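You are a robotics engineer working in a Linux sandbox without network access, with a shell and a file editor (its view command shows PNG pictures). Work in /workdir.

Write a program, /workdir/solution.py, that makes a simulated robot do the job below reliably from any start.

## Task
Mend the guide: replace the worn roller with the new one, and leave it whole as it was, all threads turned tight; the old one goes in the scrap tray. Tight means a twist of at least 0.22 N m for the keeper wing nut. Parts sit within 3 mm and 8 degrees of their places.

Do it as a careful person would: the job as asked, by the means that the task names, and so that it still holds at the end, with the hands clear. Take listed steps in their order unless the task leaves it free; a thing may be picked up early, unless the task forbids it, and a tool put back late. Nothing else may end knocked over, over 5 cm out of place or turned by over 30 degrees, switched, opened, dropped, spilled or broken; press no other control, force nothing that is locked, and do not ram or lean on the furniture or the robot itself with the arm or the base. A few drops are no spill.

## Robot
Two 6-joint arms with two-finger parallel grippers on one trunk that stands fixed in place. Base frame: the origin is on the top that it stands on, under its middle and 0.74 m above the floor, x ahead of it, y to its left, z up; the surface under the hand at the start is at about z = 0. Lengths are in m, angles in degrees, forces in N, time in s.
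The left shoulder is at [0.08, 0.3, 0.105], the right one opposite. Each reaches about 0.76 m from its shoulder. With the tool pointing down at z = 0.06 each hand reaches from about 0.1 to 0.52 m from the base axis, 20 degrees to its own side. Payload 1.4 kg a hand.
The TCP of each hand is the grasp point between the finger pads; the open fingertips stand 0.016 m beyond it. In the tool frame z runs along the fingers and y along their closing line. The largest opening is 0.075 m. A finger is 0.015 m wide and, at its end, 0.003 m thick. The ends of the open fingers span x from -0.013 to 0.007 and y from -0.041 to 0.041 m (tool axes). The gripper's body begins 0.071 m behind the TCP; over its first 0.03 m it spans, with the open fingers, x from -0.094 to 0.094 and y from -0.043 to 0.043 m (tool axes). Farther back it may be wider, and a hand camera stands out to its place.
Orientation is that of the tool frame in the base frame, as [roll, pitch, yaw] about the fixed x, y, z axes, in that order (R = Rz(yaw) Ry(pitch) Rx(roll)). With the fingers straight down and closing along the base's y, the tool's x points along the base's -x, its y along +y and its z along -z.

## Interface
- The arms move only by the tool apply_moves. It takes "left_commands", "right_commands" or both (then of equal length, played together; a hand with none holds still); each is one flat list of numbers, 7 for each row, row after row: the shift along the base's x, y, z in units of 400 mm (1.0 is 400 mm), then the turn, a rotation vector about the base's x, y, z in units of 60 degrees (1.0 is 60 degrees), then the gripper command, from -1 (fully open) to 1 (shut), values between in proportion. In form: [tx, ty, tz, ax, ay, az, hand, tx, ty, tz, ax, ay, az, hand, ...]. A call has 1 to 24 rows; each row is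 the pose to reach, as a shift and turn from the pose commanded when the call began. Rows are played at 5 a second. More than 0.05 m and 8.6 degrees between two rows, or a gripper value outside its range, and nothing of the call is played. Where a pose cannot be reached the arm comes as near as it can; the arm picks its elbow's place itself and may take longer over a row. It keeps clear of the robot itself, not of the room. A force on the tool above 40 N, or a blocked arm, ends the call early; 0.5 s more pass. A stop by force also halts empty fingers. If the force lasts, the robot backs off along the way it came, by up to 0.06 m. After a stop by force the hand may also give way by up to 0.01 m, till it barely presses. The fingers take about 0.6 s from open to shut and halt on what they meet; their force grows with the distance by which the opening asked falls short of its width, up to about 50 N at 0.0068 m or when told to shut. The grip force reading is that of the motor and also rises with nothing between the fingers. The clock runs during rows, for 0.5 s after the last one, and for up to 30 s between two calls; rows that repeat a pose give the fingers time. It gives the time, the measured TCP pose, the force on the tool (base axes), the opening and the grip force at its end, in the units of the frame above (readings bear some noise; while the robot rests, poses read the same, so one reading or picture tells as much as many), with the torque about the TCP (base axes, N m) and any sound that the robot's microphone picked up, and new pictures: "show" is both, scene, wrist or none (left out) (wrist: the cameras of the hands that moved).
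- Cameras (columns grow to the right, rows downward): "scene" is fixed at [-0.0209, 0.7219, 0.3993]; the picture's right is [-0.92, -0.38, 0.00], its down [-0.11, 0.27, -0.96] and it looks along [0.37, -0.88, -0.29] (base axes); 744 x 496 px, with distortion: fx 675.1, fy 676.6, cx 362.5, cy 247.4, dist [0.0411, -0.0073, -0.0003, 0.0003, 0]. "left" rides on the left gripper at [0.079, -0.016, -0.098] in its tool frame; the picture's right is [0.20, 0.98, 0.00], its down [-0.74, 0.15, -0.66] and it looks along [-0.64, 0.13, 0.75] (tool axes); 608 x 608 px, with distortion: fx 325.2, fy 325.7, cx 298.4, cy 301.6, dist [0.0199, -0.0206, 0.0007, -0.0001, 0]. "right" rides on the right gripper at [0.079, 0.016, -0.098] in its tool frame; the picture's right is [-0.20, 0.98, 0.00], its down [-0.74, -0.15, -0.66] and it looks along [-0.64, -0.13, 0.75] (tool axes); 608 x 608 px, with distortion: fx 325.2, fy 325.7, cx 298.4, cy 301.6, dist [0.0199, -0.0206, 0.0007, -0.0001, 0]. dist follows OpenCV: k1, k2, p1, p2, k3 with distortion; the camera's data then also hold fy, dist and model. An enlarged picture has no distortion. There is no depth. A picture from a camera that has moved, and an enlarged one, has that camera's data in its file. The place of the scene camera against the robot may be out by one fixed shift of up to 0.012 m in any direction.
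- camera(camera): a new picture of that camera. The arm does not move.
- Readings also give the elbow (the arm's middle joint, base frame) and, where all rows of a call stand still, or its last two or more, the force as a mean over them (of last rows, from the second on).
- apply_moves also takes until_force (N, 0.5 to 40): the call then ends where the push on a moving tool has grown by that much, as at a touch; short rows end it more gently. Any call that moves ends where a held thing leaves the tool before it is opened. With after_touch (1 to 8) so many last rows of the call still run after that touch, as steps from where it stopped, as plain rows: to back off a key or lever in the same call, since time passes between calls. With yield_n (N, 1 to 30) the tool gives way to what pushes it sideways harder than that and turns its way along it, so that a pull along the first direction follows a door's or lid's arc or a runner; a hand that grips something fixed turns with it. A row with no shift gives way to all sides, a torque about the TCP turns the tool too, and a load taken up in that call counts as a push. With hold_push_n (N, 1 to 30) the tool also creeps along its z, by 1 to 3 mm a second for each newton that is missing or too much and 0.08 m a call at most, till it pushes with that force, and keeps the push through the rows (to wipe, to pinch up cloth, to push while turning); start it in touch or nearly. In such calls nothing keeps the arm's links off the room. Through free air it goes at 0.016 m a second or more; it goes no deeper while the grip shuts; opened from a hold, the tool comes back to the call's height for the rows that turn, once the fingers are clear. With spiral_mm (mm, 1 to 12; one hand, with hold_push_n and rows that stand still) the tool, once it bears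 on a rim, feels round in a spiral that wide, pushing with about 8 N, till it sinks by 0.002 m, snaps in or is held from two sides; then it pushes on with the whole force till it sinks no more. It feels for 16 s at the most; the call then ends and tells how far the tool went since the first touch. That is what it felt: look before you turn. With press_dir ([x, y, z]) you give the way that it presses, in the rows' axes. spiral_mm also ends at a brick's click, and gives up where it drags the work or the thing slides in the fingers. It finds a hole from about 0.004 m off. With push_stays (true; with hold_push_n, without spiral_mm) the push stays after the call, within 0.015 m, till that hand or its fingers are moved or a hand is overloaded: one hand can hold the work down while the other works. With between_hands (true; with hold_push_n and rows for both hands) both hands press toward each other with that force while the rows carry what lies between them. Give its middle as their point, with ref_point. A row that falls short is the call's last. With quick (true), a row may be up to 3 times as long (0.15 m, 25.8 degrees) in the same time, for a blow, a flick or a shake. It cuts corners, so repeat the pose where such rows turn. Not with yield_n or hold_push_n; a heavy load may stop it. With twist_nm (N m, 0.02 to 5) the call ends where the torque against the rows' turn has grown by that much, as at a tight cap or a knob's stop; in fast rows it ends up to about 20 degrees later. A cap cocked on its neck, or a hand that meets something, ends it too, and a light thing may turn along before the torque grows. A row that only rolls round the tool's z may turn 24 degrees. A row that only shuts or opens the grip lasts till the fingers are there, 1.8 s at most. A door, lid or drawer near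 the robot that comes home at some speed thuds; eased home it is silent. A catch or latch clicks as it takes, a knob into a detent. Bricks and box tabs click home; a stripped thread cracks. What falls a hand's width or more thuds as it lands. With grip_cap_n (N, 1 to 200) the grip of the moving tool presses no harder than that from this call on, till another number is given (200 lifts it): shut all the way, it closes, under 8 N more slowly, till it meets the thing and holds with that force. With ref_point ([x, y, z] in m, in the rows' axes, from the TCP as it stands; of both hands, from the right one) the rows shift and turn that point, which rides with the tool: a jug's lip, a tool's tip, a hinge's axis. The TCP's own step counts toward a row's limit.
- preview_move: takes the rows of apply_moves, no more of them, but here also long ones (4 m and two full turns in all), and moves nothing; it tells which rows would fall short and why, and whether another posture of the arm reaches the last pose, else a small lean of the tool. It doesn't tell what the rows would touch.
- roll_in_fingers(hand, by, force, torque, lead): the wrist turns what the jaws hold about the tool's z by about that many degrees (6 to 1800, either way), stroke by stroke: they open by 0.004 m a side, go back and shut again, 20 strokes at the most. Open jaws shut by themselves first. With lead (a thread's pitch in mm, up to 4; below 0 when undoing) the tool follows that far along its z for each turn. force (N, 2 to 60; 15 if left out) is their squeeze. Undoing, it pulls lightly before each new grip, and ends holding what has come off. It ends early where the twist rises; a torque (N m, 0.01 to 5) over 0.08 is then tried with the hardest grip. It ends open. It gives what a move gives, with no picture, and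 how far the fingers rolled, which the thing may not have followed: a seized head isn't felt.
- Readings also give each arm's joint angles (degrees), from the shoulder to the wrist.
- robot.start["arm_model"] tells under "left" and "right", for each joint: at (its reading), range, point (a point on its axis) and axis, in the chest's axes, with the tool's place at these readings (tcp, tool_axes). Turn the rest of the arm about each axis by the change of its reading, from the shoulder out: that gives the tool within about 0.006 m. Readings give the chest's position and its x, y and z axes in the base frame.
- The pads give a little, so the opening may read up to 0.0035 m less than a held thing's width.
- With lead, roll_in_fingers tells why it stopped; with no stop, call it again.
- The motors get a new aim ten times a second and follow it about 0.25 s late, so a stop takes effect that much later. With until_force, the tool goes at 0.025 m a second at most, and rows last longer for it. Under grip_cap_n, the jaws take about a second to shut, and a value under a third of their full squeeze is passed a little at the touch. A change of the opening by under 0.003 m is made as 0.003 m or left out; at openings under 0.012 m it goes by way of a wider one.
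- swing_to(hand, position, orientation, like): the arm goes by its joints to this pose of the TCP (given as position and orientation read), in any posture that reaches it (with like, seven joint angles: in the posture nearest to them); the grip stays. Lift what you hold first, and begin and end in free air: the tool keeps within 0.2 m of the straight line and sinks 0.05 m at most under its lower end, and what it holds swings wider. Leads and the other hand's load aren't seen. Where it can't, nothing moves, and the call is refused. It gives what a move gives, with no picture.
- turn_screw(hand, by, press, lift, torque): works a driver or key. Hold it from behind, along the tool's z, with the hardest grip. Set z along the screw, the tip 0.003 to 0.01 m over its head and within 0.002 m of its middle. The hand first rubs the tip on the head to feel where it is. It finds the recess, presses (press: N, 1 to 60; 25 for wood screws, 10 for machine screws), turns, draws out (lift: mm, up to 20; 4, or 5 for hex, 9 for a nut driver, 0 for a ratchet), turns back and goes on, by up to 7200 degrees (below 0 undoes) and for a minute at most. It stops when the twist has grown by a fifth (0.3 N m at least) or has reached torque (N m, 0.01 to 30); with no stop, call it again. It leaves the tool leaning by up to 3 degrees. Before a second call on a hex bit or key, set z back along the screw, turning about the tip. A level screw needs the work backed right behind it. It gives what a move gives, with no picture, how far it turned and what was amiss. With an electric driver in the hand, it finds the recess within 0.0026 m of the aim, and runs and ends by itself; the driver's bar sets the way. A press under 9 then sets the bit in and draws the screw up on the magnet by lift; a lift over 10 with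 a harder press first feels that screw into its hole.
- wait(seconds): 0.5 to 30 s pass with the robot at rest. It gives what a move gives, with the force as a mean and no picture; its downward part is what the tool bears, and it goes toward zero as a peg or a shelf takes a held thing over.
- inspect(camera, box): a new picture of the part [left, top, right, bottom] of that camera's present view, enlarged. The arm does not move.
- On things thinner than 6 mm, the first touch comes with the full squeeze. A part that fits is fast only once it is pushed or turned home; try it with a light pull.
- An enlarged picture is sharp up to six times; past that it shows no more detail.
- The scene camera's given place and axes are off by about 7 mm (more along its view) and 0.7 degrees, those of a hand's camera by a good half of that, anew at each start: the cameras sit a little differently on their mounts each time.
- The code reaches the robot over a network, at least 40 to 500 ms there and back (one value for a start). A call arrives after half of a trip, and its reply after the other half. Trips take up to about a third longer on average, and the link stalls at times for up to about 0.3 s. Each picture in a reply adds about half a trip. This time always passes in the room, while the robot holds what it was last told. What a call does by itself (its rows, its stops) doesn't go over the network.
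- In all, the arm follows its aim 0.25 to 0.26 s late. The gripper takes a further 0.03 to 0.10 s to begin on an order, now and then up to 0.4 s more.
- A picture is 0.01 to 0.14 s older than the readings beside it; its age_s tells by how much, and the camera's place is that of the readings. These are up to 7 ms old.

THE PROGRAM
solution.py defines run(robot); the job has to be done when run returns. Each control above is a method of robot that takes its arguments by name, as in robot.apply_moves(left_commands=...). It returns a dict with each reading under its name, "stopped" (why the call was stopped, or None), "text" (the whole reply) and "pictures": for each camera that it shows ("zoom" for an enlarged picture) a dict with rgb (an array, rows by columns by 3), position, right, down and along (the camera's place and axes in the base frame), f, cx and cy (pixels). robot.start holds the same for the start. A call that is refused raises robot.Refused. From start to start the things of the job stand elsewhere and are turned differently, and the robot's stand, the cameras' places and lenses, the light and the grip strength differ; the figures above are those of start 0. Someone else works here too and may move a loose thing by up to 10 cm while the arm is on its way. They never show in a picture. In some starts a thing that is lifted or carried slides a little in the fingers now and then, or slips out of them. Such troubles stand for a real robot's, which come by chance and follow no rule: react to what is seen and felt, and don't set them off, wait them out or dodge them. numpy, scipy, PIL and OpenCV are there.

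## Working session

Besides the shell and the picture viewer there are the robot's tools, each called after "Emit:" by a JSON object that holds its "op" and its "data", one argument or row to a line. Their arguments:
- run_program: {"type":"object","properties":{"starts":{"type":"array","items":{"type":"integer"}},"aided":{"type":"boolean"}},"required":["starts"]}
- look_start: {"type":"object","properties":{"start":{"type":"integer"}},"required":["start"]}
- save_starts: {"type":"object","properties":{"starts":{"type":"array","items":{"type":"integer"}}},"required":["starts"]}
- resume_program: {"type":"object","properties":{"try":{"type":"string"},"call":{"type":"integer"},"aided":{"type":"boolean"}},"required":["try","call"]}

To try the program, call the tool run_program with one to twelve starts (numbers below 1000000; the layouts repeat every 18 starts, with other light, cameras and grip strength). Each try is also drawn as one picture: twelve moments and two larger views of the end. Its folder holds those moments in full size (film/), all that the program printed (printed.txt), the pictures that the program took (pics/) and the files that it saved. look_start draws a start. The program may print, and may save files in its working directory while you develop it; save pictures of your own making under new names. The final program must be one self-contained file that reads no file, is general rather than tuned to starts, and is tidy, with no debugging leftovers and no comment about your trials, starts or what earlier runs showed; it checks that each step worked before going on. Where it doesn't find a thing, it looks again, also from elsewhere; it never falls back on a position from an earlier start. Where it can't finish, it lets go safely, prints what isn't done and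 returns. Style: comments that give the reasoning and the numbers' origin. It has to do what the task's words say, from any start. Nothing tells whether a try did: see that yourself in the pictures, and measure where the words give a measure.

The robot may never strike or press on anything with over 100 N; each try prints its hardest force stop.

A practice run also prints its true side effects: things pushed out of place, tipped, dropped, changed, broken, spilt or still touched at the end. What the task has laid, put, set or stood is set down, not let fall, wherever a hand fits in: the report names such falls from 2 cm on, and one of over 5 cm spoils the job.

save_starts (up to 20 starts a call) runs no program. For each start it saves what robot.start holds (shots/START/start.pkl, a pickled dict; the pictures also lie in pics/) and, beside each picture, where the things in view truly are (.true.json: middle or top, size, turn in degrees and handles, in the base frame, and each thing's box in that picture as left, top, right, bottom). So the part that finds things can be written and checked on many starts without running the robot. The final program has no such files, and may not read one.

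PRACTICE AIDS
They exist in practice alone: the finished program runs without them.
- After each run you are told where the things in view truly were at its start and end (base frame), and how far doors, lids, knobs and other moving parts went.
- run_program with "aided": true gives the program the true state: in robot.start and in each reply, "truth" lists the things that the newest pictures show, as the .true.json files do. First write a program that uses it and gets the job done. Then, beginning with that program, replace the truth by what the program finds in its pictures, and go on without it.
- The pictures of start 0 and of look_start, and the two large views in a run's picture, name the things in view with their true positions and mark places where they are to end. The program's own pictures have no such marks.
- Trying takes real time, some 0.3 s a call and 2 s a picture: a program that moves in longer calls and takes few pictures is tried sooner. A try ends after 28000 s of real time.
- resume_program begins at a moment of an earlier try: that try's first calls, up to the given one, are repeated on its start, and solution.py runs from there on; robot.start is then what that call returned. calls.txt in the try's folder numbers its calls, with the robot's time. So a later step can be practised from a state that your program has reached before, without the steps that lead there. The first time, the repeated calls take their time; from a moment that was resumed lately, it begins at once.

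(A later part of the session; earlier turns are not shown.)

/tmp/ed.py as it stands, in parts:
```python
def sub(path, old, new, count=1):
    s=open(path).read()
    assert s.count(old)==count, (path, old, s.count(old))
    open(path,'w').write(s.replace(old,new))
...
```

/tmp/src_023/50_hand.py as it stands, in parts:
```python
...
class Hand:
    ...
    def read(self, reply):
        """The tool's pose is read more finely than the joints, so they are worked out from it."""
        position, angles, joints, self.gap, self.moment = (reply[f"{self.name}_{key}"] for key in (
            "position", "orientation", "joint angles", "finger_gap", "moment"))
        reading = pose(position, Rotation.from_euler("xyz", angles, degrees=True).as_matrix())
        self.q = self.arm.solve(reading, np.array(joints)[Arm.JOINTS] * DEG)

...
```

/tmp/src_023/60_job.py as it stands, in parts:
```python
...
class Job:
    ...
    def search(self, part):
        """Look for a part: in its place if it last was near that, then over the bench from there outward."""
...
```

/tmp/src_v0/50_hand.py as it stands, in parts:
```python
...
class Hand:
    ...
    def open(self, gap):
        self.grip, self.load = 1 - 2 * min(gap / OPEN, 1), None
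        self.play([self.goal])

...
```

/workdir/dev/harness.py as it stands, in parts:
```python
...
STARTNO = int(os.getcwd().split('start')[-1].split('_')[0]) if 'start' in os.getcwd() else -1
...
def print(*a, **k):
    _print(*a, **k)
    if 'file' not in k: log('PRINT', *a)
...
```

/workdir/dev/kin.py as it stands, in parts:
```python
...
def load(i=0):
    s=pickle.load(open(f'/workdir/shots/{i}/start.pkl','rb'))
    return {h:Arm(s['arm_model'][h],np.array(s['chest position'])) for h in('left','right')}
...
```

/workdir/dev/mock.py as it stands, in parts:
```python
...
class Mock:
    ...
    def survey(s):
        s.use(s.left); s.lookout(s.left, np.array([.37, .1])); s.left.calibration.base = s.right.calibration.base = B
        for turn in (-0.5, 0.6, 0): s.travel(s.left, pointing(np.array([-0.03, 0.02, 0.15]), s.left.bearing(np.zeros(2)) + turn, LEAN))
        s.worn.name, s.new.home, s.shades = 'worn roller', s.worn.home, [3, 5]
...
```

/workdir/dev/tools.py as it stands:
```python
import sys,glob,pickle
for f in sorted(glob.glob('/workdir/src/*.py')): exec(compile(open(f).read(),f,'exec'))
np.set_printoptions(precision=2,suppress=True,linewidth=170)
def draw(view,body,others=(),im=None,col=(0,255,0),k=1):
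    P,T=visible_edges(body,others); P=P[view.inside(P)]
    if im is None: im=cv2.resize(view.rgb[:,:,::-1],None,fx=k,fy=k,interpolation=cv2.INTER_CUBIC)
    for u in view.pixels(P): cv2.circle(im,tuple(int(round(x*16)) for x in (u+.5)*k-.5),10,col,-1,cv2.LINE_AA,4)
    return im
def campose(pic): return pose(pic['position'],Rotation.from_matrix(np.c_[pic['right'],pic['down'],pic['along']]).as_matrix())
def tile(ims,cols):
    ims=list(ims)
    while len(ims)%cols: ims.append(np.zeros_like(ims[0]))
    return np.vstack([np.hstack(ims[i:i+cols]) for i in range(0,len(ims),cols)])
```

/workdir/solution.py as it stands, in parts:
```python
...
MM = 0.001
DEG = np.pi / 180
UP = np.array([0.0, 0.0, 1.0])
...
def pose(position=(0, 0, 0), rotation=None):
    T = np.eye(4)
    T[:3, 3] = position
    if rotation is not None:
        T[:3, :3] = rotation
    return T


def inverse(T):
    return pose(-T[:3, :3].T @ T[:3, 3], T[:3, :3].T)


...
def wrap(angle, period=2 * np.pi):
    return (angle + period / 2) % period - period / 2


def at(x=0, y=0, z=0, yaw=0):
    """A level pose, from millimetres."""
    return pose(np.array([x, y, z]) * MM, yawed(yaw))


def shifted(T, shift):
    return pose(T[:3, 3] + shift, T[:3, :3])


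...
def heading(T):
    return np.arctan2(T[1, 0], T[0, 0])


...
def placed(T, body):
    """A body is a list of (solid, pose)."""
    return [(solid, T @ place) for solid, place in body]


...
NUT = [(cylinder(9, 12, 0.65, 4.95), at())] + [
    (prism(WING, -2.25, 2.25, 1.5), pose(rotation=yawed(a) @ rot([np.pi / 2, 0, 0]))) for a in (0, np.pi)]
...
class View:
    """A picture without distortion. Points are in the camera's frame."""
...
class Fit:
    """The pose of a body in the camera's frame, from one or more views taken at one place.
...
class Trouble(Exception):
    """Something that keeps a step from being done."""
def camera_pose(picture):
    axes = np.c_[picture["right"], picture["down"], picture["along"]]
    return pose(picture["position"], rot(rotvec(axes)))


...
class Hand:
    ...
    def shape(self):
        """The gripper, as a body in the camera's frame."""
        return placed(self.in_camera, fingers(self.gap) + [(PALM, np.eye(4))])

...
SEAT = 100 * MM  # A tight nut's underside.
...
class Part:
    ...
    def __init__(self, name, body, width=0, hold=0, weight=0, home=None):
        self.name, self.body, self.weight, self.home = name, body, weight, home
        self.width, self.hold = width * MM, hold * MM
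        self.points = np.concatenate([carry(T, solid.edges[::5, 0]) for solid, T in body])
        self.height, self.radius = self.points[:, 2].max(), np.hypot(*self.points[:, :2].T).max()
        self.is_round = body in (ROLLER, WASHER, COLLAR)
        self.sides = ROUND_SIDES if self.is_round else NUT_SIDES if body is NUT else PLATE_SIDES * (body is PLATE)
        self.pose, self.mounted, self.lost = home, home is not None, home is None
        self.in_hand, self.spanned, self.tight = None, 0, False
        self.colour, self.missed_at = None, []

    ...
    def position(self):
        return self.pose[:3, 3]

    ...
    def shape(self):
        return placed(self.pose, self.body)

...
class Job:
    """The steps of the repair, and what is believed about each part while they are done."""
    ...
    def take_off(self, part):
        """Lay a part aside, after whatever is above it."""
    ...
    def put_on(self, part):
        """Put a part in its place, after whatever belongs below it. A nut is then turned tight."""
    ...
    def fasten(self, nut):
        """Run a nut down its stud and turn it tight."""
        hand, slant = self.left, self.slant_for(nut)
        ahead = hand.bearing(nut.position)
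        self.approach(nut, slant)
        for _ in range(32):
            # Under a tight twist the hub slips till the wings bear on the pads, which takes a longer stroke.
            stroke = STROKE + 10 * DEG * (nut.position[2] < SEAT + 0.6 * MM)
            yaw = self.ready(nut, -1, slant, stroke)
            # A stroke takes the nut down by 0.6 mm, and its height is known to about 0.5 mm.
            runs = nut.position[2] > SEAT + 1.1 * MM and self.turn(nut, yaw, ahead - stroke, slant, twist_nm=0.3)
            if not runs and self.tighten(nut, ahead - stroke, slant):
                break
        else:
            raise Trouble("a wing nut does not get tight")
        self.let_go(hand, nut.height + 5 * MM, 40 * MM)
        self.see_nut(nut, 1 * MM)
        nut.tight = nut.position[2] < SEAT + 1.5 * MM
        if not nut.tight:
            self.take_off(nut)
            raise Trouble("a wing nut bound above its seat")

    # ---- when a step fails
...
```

```bash
cd /workdir; python3 - <<'E'
import glob,re
for d in sorted(glob.glob('runs/02[12]_start*')):
    t=open(d+'/log.txt').read()
    for seg in re.split(r'\n\s*FASTEN',t)[1:]:
        seg=re.split(r'\n=== ',seg)[0]
        zs=[]
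        for l in seg.split('\n'):
            m=re.search(r'fit nut #\d+ ([\d.]+).*true mid \[\S+ \S+ (\S+)\] yaw (\S+)',l)
            if m and float(m[1])>.58: zs.append((float(m[2])-11,int(m[3])))
        if zs: print(d[5:].ljust(12),len(zs),' '.join('%.0f'%(z-100) for z,y in zs),'| y',zs[1][1],zs[2][1] if len(zs)>2 else '',zs[-1][1])
E
```

```text
021_start1   17 7 7 7 7 6 5 5 5 4 4 3 3 2 1 1 0 0 | y -45 -135 -64
021_start1   15 7 7 7 7 6 5 5 4 3 3 2 1 1 0 0 | y -37 -126 -59
021_start17  22 7 7 7 7 7 7 6 6 5 5 5 4 3 3 3 2 2 2 2 1 0 0 | y -41 -109 -64
021_start17  25 7 7 7 7 7 7 6 6 5 5 5 5 4 3 3 3 3 2 2 2 2 1 1 0 0 | y -31 -98 -56
021_start18  15 7 7 7 7 6 5 5 4 3 3 2 2 1 0 0 | y -44 -134 -64
021_start18  15 7 7 7 7 6 5 5 4 3 3 2 2 1 0 0 | y -34 -123 -53
021_start22  15 7 7 7 7 6 5 5 4 3 3 2 2 1 0 0 | y -43 -133 -60
021_start22  15 7 7 7 7 6 5 5 4 3 3 2 2 1 0 0 | y -33 -122 -57
021_start23  15 7 7 7 7 6 5 5 4 3 3 2 2 1 0 0 | y -44 -133 -64
021_start23  16 7 7 7 7 6 5 5 4 3 3 2 2 2 1 0 0 | y -33 -122 -52
021_start24  17 7 7 7 7 6 5 5 5 4 3 3 3 2 2 1 0 0 | y -45 -135 -64
021_start24  18 7 7 7 7 6 5 5 5 4 3 3 3 2 2 2 1 0 0 | y -34 -123 -53
021_start25  15 7 7 7 7 6 5 5 4 3 3 2 1 1 0 0 | y -43 -133 -63
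021_start25  15 7 7 7 7 6 5 5 4 3 3 2 2 1 0 0 | y -32 -122 -53
021_start3   15 7 7 7 7 6 5 5 4 3 3 2 2 1 0 0 | y -35 -124 -54
021_start3   16 7 7 7 7 6 5 5 4 3 3 3 2 2 1 0 0 | y -23 -112 -49
021_start31  15 7 7 7 7 6 5 5 4 3 3 2 2 1 0 0 | y -26 -116 -51
021_start31  15 7 7 7 7 6 5 5 4 3 3 2 2 1 0 0 | y -14 -104 -33
021_start33  16 7 7 7 7 6 5 5 5 4 3 3 2 2 1 0 0 | y -42 -131 -61
021_start33  15 7 7 7 7 6 5 5 4 3 3 2 2 1 0 0 | y -31 -121 -49
021_start34  15 7 7 7 7 6 5 5 4 3 3 2 2 1 0 0 | y -47 -137 -68
021_start34  15 7 7 7 7 6 5 5 4 3 3 2 2 1 0 0 | y -36 -125 -55
021_start35  15 7 7 7 7 6 5 5 4 3 3 2 2 1 0 0 | y -40 -130 -60
021_start35  15 7 7 7 7 6 5 5 4 3 3 2 1 1 0 0 | y -30 -120 -55
022_start36  18 7 7 7 7 6 5 5 5 4 4 3 3 2 2 2 1 0 0 | y -66 -134 -91
022_start36  24 7 7 7 7 7 6 6 5 5 5 5 4 4 4 3 3 2 2 2 1 1 0 0 0 | y -69 -123 -89
022_start37  15 7 7 7 7 6 5 5 4 3 3 2 2 1 0 0 | y -68 -136 -86
022_start37  15 7 7 7 7 6 5 5 4 4 3 2 2 1 0 0 | y -69 -126 -94
022_start38  16 7 7 7 7 6 5 5 4 3 3 2 2 2 1 0 0 | y -69 -139 -89
022_start38  15 7 7 7 7 6 5 5 4 4 3 2 2 1 0 0 | y -69 -129 -93
022_start39  16 7 7 7 7 6 5 5 4 4 4 3 2 2 1 0 0 | y -69 -124 -91
022_start39  16 7 7 7 7 6 5 5 4 4 3 2 2 2 1 0 0 | y -70 -113 -91
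022_start40  15 7 7 7 7 6 5 5 4 3 3 2 2 1 0 0 | y -68 -134 -92
022_start40  15 7 7 7 7 6 5 5 4 4 3 2 2 1 0 0 | y -69 -123 -94
022_start44  15 7 7 7 7 6 5 5 4 4 3 2 2 1 0 0 | y -69 -124 -91
022_start44  16 7 7 7 7 6 5 5 4 4 3 2 2 1 0 0 0 | y -69 -112 -89
022_start45  16 7 7 7 7 6 5 5 5 4 3 3 2 2 1 0 0 | y -69 -139 -91
022_start45  15 7 7 7 7 6 5 5 4 3 3 2 2 1 0 0 | y -69 -130 -89
022_start47  17 7 7 7 7 6 5 5 5 4 3 3 2 2 2 1 0 0 | y -69 -130 -90
022_start47  15 7 7 7 7 6 5 5 4 4 3 2 2 1 0 0 | y -69 -119 -92
022_start48  16 7 7 7 7 6 5 5 4 3 3 2 2 2 1 0 0 | y -69 -128 -94
022_start48  15 7 7 7 7 6 5 5 4 4 3 2 2 1 0 0 | y -69 -118 -92
022_start49  15 7 7 7 7 6 5 5 4 4 3 2 2 1 0 0 | y -69 -117 -92
022_start49  15 7 7 7 7 6 5 5 4 4 3 2 2 1 0 0 | y -69 -104 -89
022_start53  16 7 7 7 7 6 5 5 4 3 3 2 2 2 1 0 0 | y -69 -130 -88
022_start53  15 7 7 7 7 6 5 5 4 4 3 2 2 1 0 0 | y -69 -120 -87
022_start67  15 7 7 7 7 6 5 5 4 4 3 2 2 1 0 0 | y -69 -117 -90
022_start67  16 7 7 7 7 6 5 5 4 4 3 2 2 1 0 0 0 | y -69 -104 -94
```

```bash
cd /workdir; cat > /tmp/e107.py <<'E'
import sys,json,os
sys.path.insert(0,'/workdir')
exec(open('/workdir/solution.py').read())
from PIL import Image
P='/workdir/runs/023_start107/pics/'
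def pic(name):
    d=json.load(open(P+name+'.json')); d['rgb']=np.array(Image.open(P+name+'.png').convert('RGB'))
    return d
W=pose([.389,.075,0])
class J(Job):
    def __init__(s):
        global Hand
        H=Hand; Hand=lambda *a:None; Job.__init__(s,None); Hand=H
job=J()
nut=job.nuts[0]
for n in [702,706,710,714,721,725,730,734,738,742,747,751,758,762,770,796,825,835]:
    z=pic('%03d_zoom'%n); w=pic('%03d_left'%(n-1))
    cam=inverse(W)@camera_pose(w); back=inverse(cam)
    views=[View(w),View(z)]
    guide=job.guide(nut)
    best=None
    for k in range(3):
        f=Fit(views,guide,back,back@at(z=90),[8*MM]*3+[3*DEG]*3,placed(back,nut.shape()))
        if best is None or f.score>best.score: best=f
    back=best.pose
    res=[]
    for y in (0,45,90,135):
        T=at(0,44,104,y*DEG)
        g=Fit(views[1:],NUT,back@T,back@shifted(T,UP*.011),[.7*MM,.7*MM,3*MM,.03,.03,.4],placed(back,guide))
        res.append((g.score,inverse(back)@g.pose))
    s,T=max(res,key=lambda r:r[0])
    print(n,'guide %.2f nut %.2f z %.1f yaw %.0f'%(best.score,s,T[2,3]/MM,(heading(T)/DEG)%180-180))
E
timeout 500 python3 /tmp/e107.py
```

```text
702 guide 0.63 nut 0.86 z 107.8 yaw -69
706 guide 0.56 nut 0.80 z 107.9 yaw -69
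710 guide 0.56 nut 0.84 z 106.4 yaw -125
714 guide 0.57 nut 0.84 z 106.1 yaw -130
721 guide 0.58 nut 0.84 z 105.2 yaw -108
725 guide 0.60 nut 0.85 z 104.7 yaw -97
730 guide 0.59 nut 0.82 z 104.7 yaw -120
734 guide 0.58 nut 0.84 z 104.3 yaw -119
738 guide 0.60 nut 0.84 z 103.6 yaw -120
742 guide 0.59 nut 0.84 z 103.0 yaw -121
747 guide 0.61 nut 0.84 z 102.3 yaw -122
751 guide 0.60 nut 0.85 z 101.5 yaw -123
758 guide 0.59 nut 0.84 z 101.1 yaw -117
762 guide 0.60 nut 0.85 z 100.5 yaw -98
770 guide 0.59 nut 0.84 z 100.4 yaw -121
796 guide 0.61 nut 0.83 z 99.8 yaw -121
825 guide 0.61 nut 0.84 z 99.4 yaw -129
835 guide 0.60 nut 0.77 z 100.7 yaw -148
```

```bash
cd /workdir; cat /tmp/ed.py; cat dev/build.sh; python3 - <<'E'
exec(open('/tmp/ed.py').read())
sub(J,'''        self.in_hand, self.spanned, self.tight = None, 0, False
''','''        self.in_hand, self.spanned, self.tight, self.fastenings = None, 0, False, 0
''')
sub(J,'''        nut.tight = nut.position[2] < SEAT + 1.5 * MM
        if not nut.tight:
            self.take_off(nut)
            raise Trouble("a wing nut bound above its seat")
''','''        nut.fastenings += 1
        # If its thread took late, the wings end over the task's 8 degrees off, which is worth a second try.
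        askew = abs(wrap(heading(nut.pose) - heading(nut.home), np.pi)) > 8 * DEG
        nut.tight = nut.position[2] < SEAT + 1.5 * MM and not (askew and nut.fastenings == 1)
        if not nut.tight:
            self.take_off(nut)
            raise Trouble("a wing nut got tight above its seat, or with its wings askew")
''')
E
cat > dev/p6.py <<'E'

def plan(job):
    nut = job.nuts[STARTNO % 2]
    def begin_():
        job.survey(); job.parts.remove(job.new)
    def on():
        global PRELOAD
        PRELOAD = (21 if nut.fastenings else (-29, 55, 5)[STARTNO % 3]) * DEG
        job.put_on(nut)
    return [("survey", begin_), ("off", partial(job.take_off, nut)), ("on", on), ("audit", job.roll_call), ("back", job.withdraw)]
E
dev/build.sh; timeout 400 python3 dev/mock.py 0 1 2>&1 | tail -8 | cut -c1-200; dev/build.sh dev/harness.py dev/p6.py; tail -12 solution.py
```

```text
def sub(path, old, new, count=1):
    s=open(path).read()
    assert s.count(old)==count, (path, old, s.count(old))
    open(path,'w').write(s.replace(old,new))
def between(path, a, b, new):
    s=open(path).read(); i=s.index(a); j=s.index(b,i); assert s.count(a)==1,(a,s.count(a))
    open(path,'w').write(s[:i]+new+s[j:])
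G,S,V,A,H,J=['/workdir/src/'+f for f in '10_geometry.py 20_shapes.py 30_vision.py 40_arm.py 50_hand.py 60_job.py'.split()]
#!/bin/bash
# build.sh [experiment.py]: src + hooks + experiment -> solution.py
cd /workdir
if [ -z "$1" ]; then cat src/*.py > solution.py; else cat src/*.py dev/hooks.py "$@" > solution.py; fi
python3 -m py_compile solution.py
0 TROUBLE a wing nut got tight above its seat, or with its wings askew
1 TROUBLE a wing nut got tight above its seat, or with its wings askew
    except Exception: log(traceback.format_exc()); raise
    finally: dump('record', RECORD)

def plan(job):
    nut = job.nuts[STARTNO % 2]
    def begin_():
        job.survey(); job.parts.remove(job.new)
    def on():
        global PRELOAD
        PRELOAD = (21 if nut.fastenings else (-29, 55, 5)[STARTNO % 3]) * DEG
        job.put_on(nut)
    return [("survey", begin_), ("off", partial(job.take_off, nut)), ("on", on), ("audit", job.roll_call), ("back", job.withdraw)]
```

```bash
cd /workdir; cat dev/mock.py | cut -c1-220
```

```text
# kinematic mock: python3 dev/mock.py START...
import sys, json, time
exec(open('/workdir/dev/tools.py').read())
class Mock:
    class Refused(Exception): pass
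    def __init__(s, n):
        s.start = pickle.load(open(f'/workdir/shots/{n}/start.pkl', 'rb'))
        s.things = {}
        for f in glob.glob(f'/workdir/shots/{n}/pics/*.true.json'):
            for t in json.load(open(f))['things']:
                if 'centre' in t: s.things[t['name'], tuple(t['centre'])] = t
        s.things = list(s.things.values())
        c = s.get('keeper plate')[0]['centre']; s.W = pose([c[0], c[1], 0])
        s.clock = 0; s.calls = 0; s.pics = 0; s.contact = 0; s.low = (1, ''); s.st = {}
        for h in ('left', 'right'):
            a = Arm(s.start, h); s.st[h] = dict(arm=a, q=a.zero, T=a.forward(a.zero)[0], gap=.075)
    def get(s, n): return [t for t in s.things if t['name'] == n]
    def apply_moves(s, left_commands=None, right_commands=None, quick=False, twist_nm=None, **kw):
        h = 'left' if left_commands else 'right'; rows = np.reshape(left_commands or right_commands, (-1, 7)); S = s.st[h]
        assert len(rows) <= 24 and abs(rows[:, 6]).max() <= 1
        T0 = prev = S['T']; H = getattr(s.job, h); stopped = None
        for r in rows:
            T = twisted(T0, r[:6] * np.repeat([.4, 60 * DEG], 3)); d = twist(prev, T); k = 3 if quick else 1
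            assert np.linalg.norm(d[:3]) <= .05 * k and np.linalg.norm(d[3:]) <= 8.6 * DEG * k, d
            prev = T; S['q'] = S['arm'].solve(T, S['q'])
            over = np.maximum(S['q'] - S['arm'].high, S['arm'].low - S['q'])
            if over.max() > 0 or abs(twist(S['arm'].forward(S['q'])[0], T)).max() > 1e-3: print('   LIMIT', h, S['q'] / DEG)
            want = .0375 * (1 - r[6]); tool = H.tool(S['q']); tip = carry(tool, TIP); S['gap'] = want; held = None
            for p in s.job.parts:
                if p.width and want < p.width and (H.load is p or S.get('held') is p or (H.load is None and not p.lost and np.linalg.norm(carry(p.pose, UP * p.hold) - tip) < .004)): S['gap'] = p.width; held = p
            S['held'] = held
            if held: s.contact += .2
            if r[6] == rows[-1, 6] and H.awake and s.job.new.home is not None:
                near = [p for p in s.job.parts if p.width and not p.lost and np.linalg.norm(carry(p.pose, UP * p.hold)[:2] - tip[:2]) < .012]
                pts = carry(tool, hull(S['gap'])); ob = [o for o in s.job.obstacles(held, *near)]
                if near or held: ob = [o for o in ob if np.linalg.norm(o[1][:2, 3] - tip[:2]) > .012]
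                c = room(pts, ob)
                if c < s.low[0]: s.low = (c, 'tip %s' % (tip / MM).round())
        S['T'] = prev; s.clock += .2 * len(rows) + .8; s.calls += 1
        if held: s.contact += .8
        out = dict(text='', stopped=None)
        q = S['q'] - (H.pushing(S['q'], H.load.weight) if H.load else 0)
        if held and held.body is NUT and held.mounted and held.position[2] < THREAD_TOP - 1e-5:
            q = H.joints([raised(H.tool(q), held.position[2] + held.hold - carry(H.tool(q), TIP)[2])], q)[0]
        T = S['arm'].forward(q)[0]
        out.update({h + '_position': T[:3, 3], h + '_orientation': Rotation.from_matrix(T[:3, :3]).as_euler('xyz', degrees=True), h + '_finger_gap': S['gap'], h + '_moment': [0, 0, 1.0 * bool(held and held.body is NUT an
        return out
def one(n):
    R = Mock(n); job = R.job = Job(R); B = inverse(R.W)
    def view(self, points=None): R.pics += 1; return 1
    Hand.view = view; Hand.locate = lambda *a: True; Hand.find_fingers = lambda *a: True; Job.measure = lambda *a: True; Job.evidence = lambda s, parts, view: [0.2] * len(parts)
    def see_nut(s, nut, doubt): R.pics += 2
    Job.see_nut = see_nut
    def survey(s):
        s.use(s.left); s.lookout(s.left, np.array([.37, .1])); s.left.calibration.base = s.right.calibration.base = B
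        for turn in (-0.5, 0.6, 0): s.travel(s.left, pointing(np.array([-0.03, 0.02, 0.15]), s.left.bearing(np.zeros(2)) + turn, LEAN))
        s.worn.name, s.new.home, s.shades = 'worn roller', s.worn.home, [3, 5]
    Job.survey = survey
    def spot(s, hand, part, target):
        t = R.get('scrap tray')[0] if part is s.tray else min(R.get('new roller'), key=lambda t: t['centre'][2])
        Rm = yawed(t['yaw'] * DEG) if part is s.tray else rot([0, -t['tilt'] * DEG, 0])
        s.overlook(hand, target); part = copy(part); part.pose = B @ pose(t['centre'], Rm) @ pose(-UP * part.height / 2); return part
    Job.spot = spot
    line_ = []
    for name, step in job.steps():
        t0 = R.clock; R.low = (1, '')
        step()
        line_.append('%s:%.0fs/%.0f' % (name.split()[0], R.clock - t0, R.low[0] / MM))
    print(n, 'clock %.0f contact %.0f calls %d pics %d' % (R.clock, R.contact, R.calls, R.pics), 'slants', [round(job.slant_for(x) / DEG) for x in job.nuts], ' '.join(line_), flush=True)
for n in sys.argv[1:]:
    try: one(int(n))
    except Trouble as e: print(n, 'TROUBLE', e)
```

Emit:
{"op": "run_program", "data": {
  "starts": [41,42,43,46,50,51],
  "aided": true
}}

```text
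start 41: the program ran to its end; ended at 851 s after 411 calls; force stops 0; side effects: none; picture: runs/024_start41/film.png
truly, at the start (base frame, m): bronze washer middle [0.34, 0.119, 0.026], turned -90.0 degrees; bronze washer middle [0.34, 0.031, 0.026], turned -90.0 degrees; bronze washer middle [0.34, 0.119, 0.078], turned -90.0 degrees; bronze washer middle [0.34, 0.031, 0.078], turned -90.0 degrees; new roller middle [0.214, -0.09, 0.032], turned -56.0 degrees; new roller middle [0.34, 0.031, 0.052], turned -90.0 degrees; keeper plate middle [0.34, 0.075, 0.088], turned -90.0 degrees; spacer collar middle [0.34, 0.119, 0.096], turned -90.0 degrees; spacer collar middle [0.34, 0.031, 0.096], turned -90.0 degrees; keeper wing nut middle [0.34, 0.119, 0.111], turned -90.0 degrees; keeper wing nut middle [0.34, 0.031, 0.111], turned -90.0 degrees; worn roller middle [0.34, 0.119, 0.052], turned -90.0 degrees; guide scrap top [0.4, -0.16, 0.014], turned -90.0 degrees; scrap tray middle [0.4, -0.16, 0.024], turned -90.0 degrees; guide bracket middle [0.345, 0.075, 0.062], turned -90.0 degrees; gate guide kitting board middle [0.325, 0.075, 0.008], turned -90.0 degrees
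truly, at the end (base frame, m): bronze washer middle [0.34, 0.119, 0.026], turned -90.0 degrees; bronze washer middle [0.34, 0.031, 0.026], turned -90.0 degrees; bronze washer middle [0.34, 0.119, 0.078], turned -90.0 degrees; bronze washer middle [0.34, 0.031, 0.078], turned -90.0 degrees; new roller middle [0.214, -0.09, 0.032], turned -56.0 degrees; new roller middle [0.34, 0.031, 0.052], turned -90.0 degrees; keeper plate middle [0.34, 0.075, 0.088], turned -90.0 degrees; spacer collar middle [0.34, 0.119, 0.096], turned -90.0 degrees; spacer collar middle [0.34, 0.031, 0.096], turned -90.0 degrees; keeper wing nut middle [0.34, 0.119, 0.111], turned -90.0 degrees; keeper wing nut middle [0.34, 0.031, 0.111], turned -92.0 degrees; worn roller middle [0.34, 0.119, 0.052], turned -90.0 degrees; guide scrap top [0.4, -0.16, 0.014], turned -90.0 degrees; scrap tray middle [0.4, -0.16, 0.024], turned -90.0 degrees; guide bracket middle [0.345, 0.075, 0.062], turned -90.0 degrees; gate guide kitting board middle [0.325, 0.075, 0.008], turned -90.0 degrees
Trouble: a wing nut got tight above its seat, or with its wings askew

start 42: the program ran to its end; ended at 870 s after 400 calls; force stops 0; side effects: none; picture: runs/024_start42/film.png
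truly, at the start (base frame, m): bronze washer middle [0.34, 0.119, 0.078], turned -90.0 degrees; new roller middle [0.34, 0.031, 0.052], turned -90.0 degrees; keeper plate middle [0.34, 0.075, 0.088], turned -90.0 degrees; spacer collar middle [0.34, 0.119, 0.096], turned -90.0 degrees; spacer collar middle [0.34, 0.031, 0.096], turned -90.0 degrees; keeper wing nut middle [0.34, 0.119, 0.111], turned -90.0 degrees; keeper wing nut middle [0.34, 0.031, 0.111], turned -90.0 degrees; worn roller middle [0.34, 0.119, 0.052], turned -90.0 degrees; guide scrap top [0.4, -0.16, 0.014], turned -90.0 degrees; scrap tray middle [0.4, -0.16, 0.024], turned -90.0 degrees; guide bracket middle [0.345, 0.075, 0.062], turned -90.0 degrees; gate guide kitting board middle [0.325, 0.075, 0.008], turned -90.0 degrees; guide leaflet middle [0.59, 0.075, 0.133], turned -90.0 degrees; green work t-shirt middle [0.293, 0.642, 0.044], its own corners (two of the hem, then the upper outer ends) [[0.387, 0.65, 0.003], [0.283, 0.624, 0.002], [0.374, 0.771, 0.012], [0.362, 0.583, 0.001]], the middle of its top edge [0.183, 0.674, 0.005], 12% lying open
truly, at the end (base frame, m): bronze washer middle [0.34, 0.119, 0.078], turned -90.0 degrees; bronze washer middle [0.34, 0.031, 0.078], turned -90.0 degrees; new roller middle [0.268, -0.079, 0.032], turned 137.0 degrees; new roller middle [0.34, 0.031, 0.052], turned -90.0 degrees; keeper plate middle [0.34, 0.075, 0.088], turned -90.0 degrees; spacer collar middle [0.34, 0.119, 0.096], turned -90.0 degrees; spacer collar middle [0.34, 0.031, 0.096], turned -90.0 degrees; keeper wing nut middle [0.34, 0.119, 0.111], turned -92.0 degrees; keeper wing nut middle [0.34, 0.031, 0.111], turned -90.0 degrees; worn roller middle [0.34, 0.119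, 0.052], turned -90.0 degrees; guide scrap top [0.4, -0.16, 0.014], turned -90.0 degrees; scrap tray middle [0.4, -0.16, 0.024], turned -90.0 degrees; guide bracket middle [0.345, 0.075, 0.062], turned -90.0 degrees; gate guide kitting board middle [0.325, 0.075, 0.008], turned -90.0 degrees; guide leaflet middle [0.59, 0.075, 0.133], turned -90.0 degrees; green work t-shirt middle [0.293, 0.642, 0.044], its own corners (two of the hem, then the upper outer ends) [[0.387, 0.65, 0.003], [0.283, 0.624, 0.002], [0.374, 0.771, 0.012], [0.362, 0.583, 0.001]], the middle of its top edge [0.183, 0.674, 0.005], 12% lying open
Trouble: a wing nut got tight above its seat, or with its wings askew

start 43: the program ran to its end; ended at 1009 s after 428 calls; force stops 0; side effects: none; picture: runs/024_start43/film.png
truly, at the start (base frame, m): bronze washer middle [0.34, 0.119, 0.078], turned -90.0 degrees; bronze washer middle [0.34, 0.031, 0.078], turned -90.0 degrees; new roller middle [0.268, -0.141, 0.032], turned -21.0 degrees; new roller middle [0.34, 0.031, 0.052], turned -90.0 degrees; keeper plate middle [0.34, 0.075, 0.088], turned -90.0 degrees; spacer collar middle [0.34, 0.119, 0.096], turned -90.0 degrees; spacer collar middle [0.34, 0.031, 0.096], turned -90.0 degrees; keeper wing nut middle [0.34, 0.119, 0.111], turned -90.0 degrees; keeper wing nut middle [0.34, 0.031, 0.111], turned -90.0 degrees; worn roller middle [0.34, 0.119, 0.052], turned -90.0 degrees; guide scrap top [0.4, -0.16, 0.014], turned -90.0 degrees; scrap tray middle [0.4, -0.16, 0.024], turned -90.0 degrees; guide bracket middle [0.345, 0.075, 0.062], turned -90.0 degrees; gate guide kitting board middle [0.325, 0.075, 0.008], turned -90.0 degrees; guide leaflet middle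 [0.59, 0.075, 0.133], turned -90.0 degrees
truly, at the end (base frame, m): bronze washer middle [0.34, 0.119, 0.078], turned -90.0 degrees; bronze washer middle [0.34, 0.031, 0.078], turned -90.0 degrees; new roller middle [0.268, -0.141, 0.032], turned -21.0 degrees; new roller middle [0.34, 0.031, 0.052], turned -90.0 degrees; keeper plate middle [0.34, 0.075, 0.088], turned -90.0 degrees; spacer collar middle [0.34, 0.119, 0.096], turned -90.0 degrees; spacer collar middle [0.34, 0.031, 0.096], turned -90.0 degrees; keeper wing nut middle [0.34, 0.119, 0.111], turned -90.0 degrees; keeper wing nut middle [0.34, 0.031, 0.111], turned -93.0 degrees; worn roller middle [0.34, 0.119, 0.052], turned -90.0 degrees; guide scrap top [0.4, -0.16, 0.014], turned -90.0 degrees; scrap tray middle [0.4, -0.16, 0.024], turned -90.0 degrees; guide bracket middle [0.345, 0.075, 0.062], turned -90.0 degrees; gate guide kitting board middle [0.325, 0.075, 0.008], turned -90.0 degrees; guide leaflet middle [0.59, 0.075, 0.133], turned -90.0 degrees
Trouble: the wing nut slipped out of the fingers
Trouble: a wing nut got tight above its seat, or with its wings askew

start 46: the program ran to its end; ended at 907 s after 407 calls; force stops 0; side effects: none; picture: runs/024_start46/film.png
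truly, at the start (base frame, m): bronze washer middle [0.39, 0.169, 0.026], turned -90.0 degrees; bronze washer middle [0.39, 0.081, 0.026], turned -90.0 degrees; bronze washer middle [0.39, 0.169, 0.078], turned -90.0 degrees; bronze washer middle [0.39, 0.081, 0.078], turned -90.0 degrees; new roller middle [0.267, -0.129, 0.032], turned -97.0 degrees; new roller middle [0.39, 0.081, 0.052], turned -90.0 degrees; keeper plate middle [0.39, 0.125, 0.088], turned -90.0 degrees; spacer collar middle [0.39, 0.169, 0.096], turned -90.0 degrees; spacer collar middle [0.39, 0.081, 0.096], turned -90.0 degrees; keeper wing nut middle [0.39, 0.169, 0.111], turned -90.0 degrees; keeper wing nut middle [0.39, 0.081, 0.111], turned -90.0 degrees; worn roller middle [0.39, 0.169, 0.052], turned -90.0 degrees; guide scrap top [0.45, -0.11, 0.014], turned -90.0 degrees; guide bracket middle [0.395, 0.125, 0.062], turned -90.0 degrees; gate guide kitting board middle [0.375, 0.125, 0.008], turned -90.0 degrees; scrap tray middle [0.45, -0.11, 0.024], turned -90.0 degrees
truly, at the end (base frame, m): bronze washer middle [0.39, 0.169, 0.026], turned -90.0 degrees; bronze washer middle [0.39, 0.081, 0.026], turned -90.0 degrees; bronze washer middle [0.39, 0.169, 0.078], turned -90.0 degrees; bronze washer middle [0.39, 0.081, 0.078], turned -90.0 degrees; new roller middle [0.267, -0.129, 0.032], turned -97.0 degrees; new roller middle [0.39, 0.081, 0.052], turned -90.0 degrees; keeper plate middle [0.39, 0.125, 0.088], turned -90.0 degrees; spacer collar middle [0.391, 0.169, 0.096], turned -90.0 degrees; spacer collar middle [0.39, 0.081, 0.096], turned -90.0 degrees; keeper wing nut middle [0.39, 0.169, 0.111], turned -92.0 degrees; keeper wing nut middle [0.39, 0.081, 0.111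], turned -90.0 degrees; worn roller middle [0.39, 0.169, 0.052], turned -90.0 degrees; guide scrap top [0.45, -0.11, 0.014], turned -90.0 degrees; scrap tray middle [0.45, -0.11, 0.024], turned -90.0 degrees; guide bracket middle [0.395, 0.125, 0.062], turned -90.0 degrees; gate guide kitting board middle [0.375, 0.125, 0.008], turned -90.0 degrees
Trouble: a wing nut got tight above its seat, or with its wings askew
Trouble: the wing nut slipped out of the fingers

start 50: the program ran to its end; ended at 879 s after 371 calls; force stops 0; side effects: none; picture: runs/024_start50/film.png
truly, at the start (base frame, m): bronze washer middle [0.34, 0.119, 0.078], turned -90.0 degrees; bronze washer middle [0.34, 0.031, 0.078], turned -90.0 degrees; new roller middle [0.202, -0.101, 0.032], turned -17.0 degrees; new roller middle [0.34, 0.031, 0.052], turned -90.0 degrees; keeper plate middle [0.34, 0.075, 0.088], turned -90.0 degrees; spacer collar middle [0.34, 0.119, 0.096], turned -90.0 degrees; spacer collar middle [0.34, 0.031, 0.096], turned -90.0 degrees; keeper wing nut middle [0.34, 0.119, 0.111], turned -90.0 degrees; keeper wing nut middle [0.34, 0.031, 0.111], turned -90.0 degrees; worn roller middle [0.34, 0.119, 0.052], turned -90.0 degrees; guide scrap top [0.4, -0.16, 0.014], turned -90.0 degrees; scrap tray middle [0.4, -0.16, 0.024], turned -90.0 degrees; guide bracket middle [0.345, 0.075, 0.062], turned -90.0 degrees; gate guide kitting board middle [0.325, 0.075, 0.008], turned -90.0 degrees; guide leaflet middle [0.596, 0.082, 0.133], turned -91.0 degrees; green work t-shirt middle [0.293, 0.642, 0.044], its own corners (two of the hem, then the upper outer ends) [[0.387, 0.65, 0.003], [0.283, 0.624, 0.002], [0.374, 0.771, 0.012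], [0.362, 0.583, 0.001]], the middle of its top edge [0.183, 0.674, 0.005], 12% lying open
truly, at the end (base frame, m): bronze washer middle [0.34, 0.119, 0.078], turned -90.0 degrees; bronze washer middle [0.34, 0.031, 0.078], turned -90.0 degrees; new roller middle [0.202, -0.101, 0.032], turned -17.0 degrees; new roller middle [0.34, 0.031, 0.052], turned -90.0 degrees; keeper plate middle [0.34, 0.075, 0.088], turned -90.0 degrees; spacer collar middle [0.34, 0.119, 0.096], turned -90.0 degrees; spacer collar middle [0.34, 0.031, 0.096], turned -90.0 degrees; keeper wing nut middle [0.34, 0.119, 0.111], turned -88.0 degrees; keeper wing nut middle [0.34, 0.031, 0.111], turned -90.0 degrees; worn roller middle [0.34, 0.119, 0.052], turned -90.0 degrees; guide scrap top [0.4, -0.16, 0.014], turned -90.0 degrees; scrap tray middle [0.4, -0.16, 0.024], turned -90.0 degrees; guide bracket middle [0.345, 0.075, 0.062], turned -90.0 degrees; gate guide kitting board middle [0.325, 0.075, 0.008], turned -90.0 degrees; guide leaflet middle [0.596, 0.082, 0.133], turned -91.0 degrees; green work t-shirt middle [0.293, 0.642, 0.044], its own corners (two of the hem, then the upper outer ends) [[0.387, 0.65, 0.003], [0.283, 0.624, 0.002], [0.374, 0.771, 0.012], [0.362, 0.583, 0.001]], the middle of its top edge [0.183, 0.674, 0.005], 12% lying open
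Trouble: a wing nut got tight above its seat, or with its wings askew

start 51: the program ran to its end; ended at 950 s after 455 calls; force stops 0; side effects: none; picture: runs/024_start51/film.png
truly, at the start (base frame, m): bronze washer middle [0.34, 0.119, 0.026], turned -90.0 degrees; bronze washer middle [0.34, 0.031, 0.026], turned -90.0 degrees; bronze washer middle [0.34, 0.119, 0.078], turned -90.0 degrees; bronze washer middle [0.34, 0.031, 0.078], turned -90.0 degrees; new roller middle [0.273, -0.061, 0.032], turned 78.0 degrees; new roller middle [0.34, 0.031, 0.052], turned -90.0 degrees; keeper plate middle [0.34, 0.075, 0.088], turned -90.0 degrees; spacer collar middle [0.34, 0.119, 0.096], turned -90.0 degrees; spacer collar middle [0.34, 0.031, 0.096], turned -90.0 degrees; keeper wing nut middle [0.34, 0.119, 0.111], turned -90.0 degrees; keeper wing nut middle [0.34, 0.031, 0.111], turned -90.0 degrees; worn roller middle [0.34, 0.119, 0.052], turned -90.0 degrees; guide scrap top [0.4, -0.16, 0.014], turned -90.0 degrees; scrap tray middle [0.4, -0.16, 0.024], turned -90.0 degrees; guide bracket middle [0.345, 0.075, 0.062], turned -90.0 degrees; gate guide kitting board middle [0.325, 0.075, 0.008], turned -90.0 degrees
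truly, at the end (base frame, m): bronze washer middle [0.34, 0.119, 0.026], turned -90.0 degrees; bronze washer middle [0.339, 0.031, 0.026], turned -90.0 degrees; bronze washer middle [0.34, 0.119, 0.078], turned -90.0 degrees; bronze washer middle [0.339, 0.031, 0.078], turned -90.0 degrees; new roller middle [0.273, -0.061, 0.032], turned 78.0 degrees; new roller middle [0.339, 0.031, 0.052], turned -90.0 degrees; keeper plate middle [0.34, 0.075, 0.088], turned -90.0 degrees; spacer collar middle [0.34, 0.119, 0.096], turned -90.0 degrees; spacer collar middle [0.339, 0.031, 0.096], turned -90.0 degrees; keeper wing nut middle [0.34, 0.119, 0.111], turned -90.0 degrees; keeper wing nut middle [0.339, 0.031, 0.111], turned -91.0 degrees; worn roller middle [0.34, 0.119, 0.052], turned -90.0 degrees; guide scrap top [0.4, -0.16, 0.014], turned -90.0 degrees; scrap tray middle [0.4, -0.16, 0.024], turned -90.0 degrees; guide bracket middle [0.345, 0.075, 0.062], turned -90.0 degrees; gate guide kitting board middle [0.325, 0.075, 0.008], turned -90.0 degrees
Trouble: a wing nut got tight above its seat, or with its wings askew
```

```bash
cd /workdir; for d in runs/024_start*; do echo "$d leant:$(grep -c leant $d/log.txt)"; grep -B1 -- '-> True' $d/log.txt | grep '^ *turn rows' | cut -c1-170; done
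sed -i 's/    def see_nut(s, nut, doubt): R.pics += 2/    def see_nut(s, nut, doubt): R.pics += 2; nut.fastenings = 1/' dev/mock.py
dev/build.sh; timeout 400 python3 dev/mock.py 0 1 2>&1 | tail -8 | cut -c1-160; diff /tmp/solution_023.py solution.py; md5sum solution.py; cp solution.py /tmp/solution_025.py; cp -r src /tmp/src_025; awk 'length>120' solution.py | wc -l
```

```text
runs/024_start41 leant:0
    turn rows 1 yaw -132.6 lag [0.1 1.5 0.4 | -0.8 0.5 4.9] #202 t 421 F [-0.9, 0.8, 0.6] M [0.04, 0.17, 0.56] gap 16.5 gf 59 
    turn rows 1 yaw -116.5 lag [-0.7 0.2 0.1 | -1.0 0.6 5.9] #398 t 820 F [-1.2, 0.9, -0.3] M [0.05, 0.25, 0.7] gap 16.5 gf 59 
runs/024_start42 leant:0
    turn rows 1 yaw 16.5 lag [1.7 -0.7 0.3 | 0.1 0.3 5.6] #190 t 426 F [-0.3, -2.7, 1.1] M [0.01, -0.55, 0.71] gap 16.3 gf 50 
    turn rows 1 yaw -114.2 lag [-1.5 -0.0 -0.7 | -1.2 0.4 6.0] #387 t 838 F [0.5, -2.2, 0.8] M [0.36, 0.58, 0.72] gap 16.5 gf 50 
runs/024_start43 leant:0
    turn rows 1 yaw -76.5 lag [-0.2 -2.5 0.8 | -0.8 0.5 5.4] #209 t 506 F [0.8, -1.8, 3.5] M [0.16, 0.36, 0.57] gap 16.2 gf 58 
    turn rows 1 yaw -116.3 lag [-1.6 0.2 0.0 | -0.9 0.9 5.7] #415 t 975 F [-2.0, 1.3, 0.1] M [-0.01, 0.37, 0.66] gap 16.4 gf 58 
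runs/024_start46 leant:0
    turn rows 1 yaw -79.2 lag [-1.1 -0.5 0.1 | -1.0 0.6 4.9] #200 t 434 F [-3.5, -1.0, -0.2] M [0.16, -0.01, 0.58] gap 16.5 gf 52 
    turn rows 1 yaw -117.5 lag [-1.2 1.5 1.2 | -0.7 0.1 5.7] #394 t 875 F [-1.1, 0.1, -0.2] M [0.01, 0.19, 0.65] gap 16.7 gf 52 
runs/024_start50 leant:0
    turn rows 1 yaw -127.7 lag [0.0 1.1 -0.1 | -0.9 0.1 5.3] #183 t 436 F [-0.4, 0.7, 0.7] M [0.0, 0.17, 0.58] gap 16.5 gf 51 
    turn rows 1 yaw -112.9 lag [0.4 1.8 0.4 | -0.9 0.1 5.3] #358 t 846 F [-0.8, -0.8, -0.2] M [0.07, 0.22, 0.58] gap 16.5 gf 51 
runs/024_start51 leant:0
    turn rows 1 yaw 19.9 lag [2.2 0.1 -0.3 | -0.1 0.1 4.7] #232 t 487 F [1.5, -2.2, 4.0] M [0.18, 0.19, 0.56] gap 16.6 gf 50 
    turn rows 1 yaw -114.9 lag [0.1 0.0 -0.0 | -1.8 1.0 5.8] #442 t 919 F [-0.5, 0.4, -0.7] M [-0.17, 0.6, 0.67] gap 16.6 gf 50 
0 clock 1039 contact 456 calls 324 pics 189 slants [0, 0] find:24s/1000 take:137s/8 take:141s/5 take:29s/-0 take:30s/-4 take:32s/17 take:29s/20 put:78s/10 put:4
1 clock 1057 contact 464 calls 332 pics 192 slants [1, 7] find:24s/1000 take:137s/3 take:141s/1 take:28s/-4 take:30s/-4 take:31s/14 take:29s/20 put:76s/12 put:6
945c945
<         self.in_hand, self.spanned, self.tight = None, 0, False
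---
>         self.in_hand, self.spanned, self.tight, self.fastenings = None, 0, False, 0
1735c1735,1738
<         nut.tight = nut.position[2] < SEAT + 1.5 * MM
---
>         nut.fastenings += 1
>         # If its thread took late, the wings end over the task's 8 degrees off, which is worth a second try.
>         askew = abs(wrap(heading(nut.pose) - heading(nut.home), np.pi)) > 8 * DEG
>         nut.tight = nut.position[2] < SEAT + 1.5 * MM and not (askew and nut.fastenings == 1)
1738c1741
<             raise Trouble("a wing nut bound above its seat")
---
>             raise Trouble("a wing nut got tight above its seat, or with its wings askew")
43afd7e900695263ac80e9dd48559c17  solution.py
0
```

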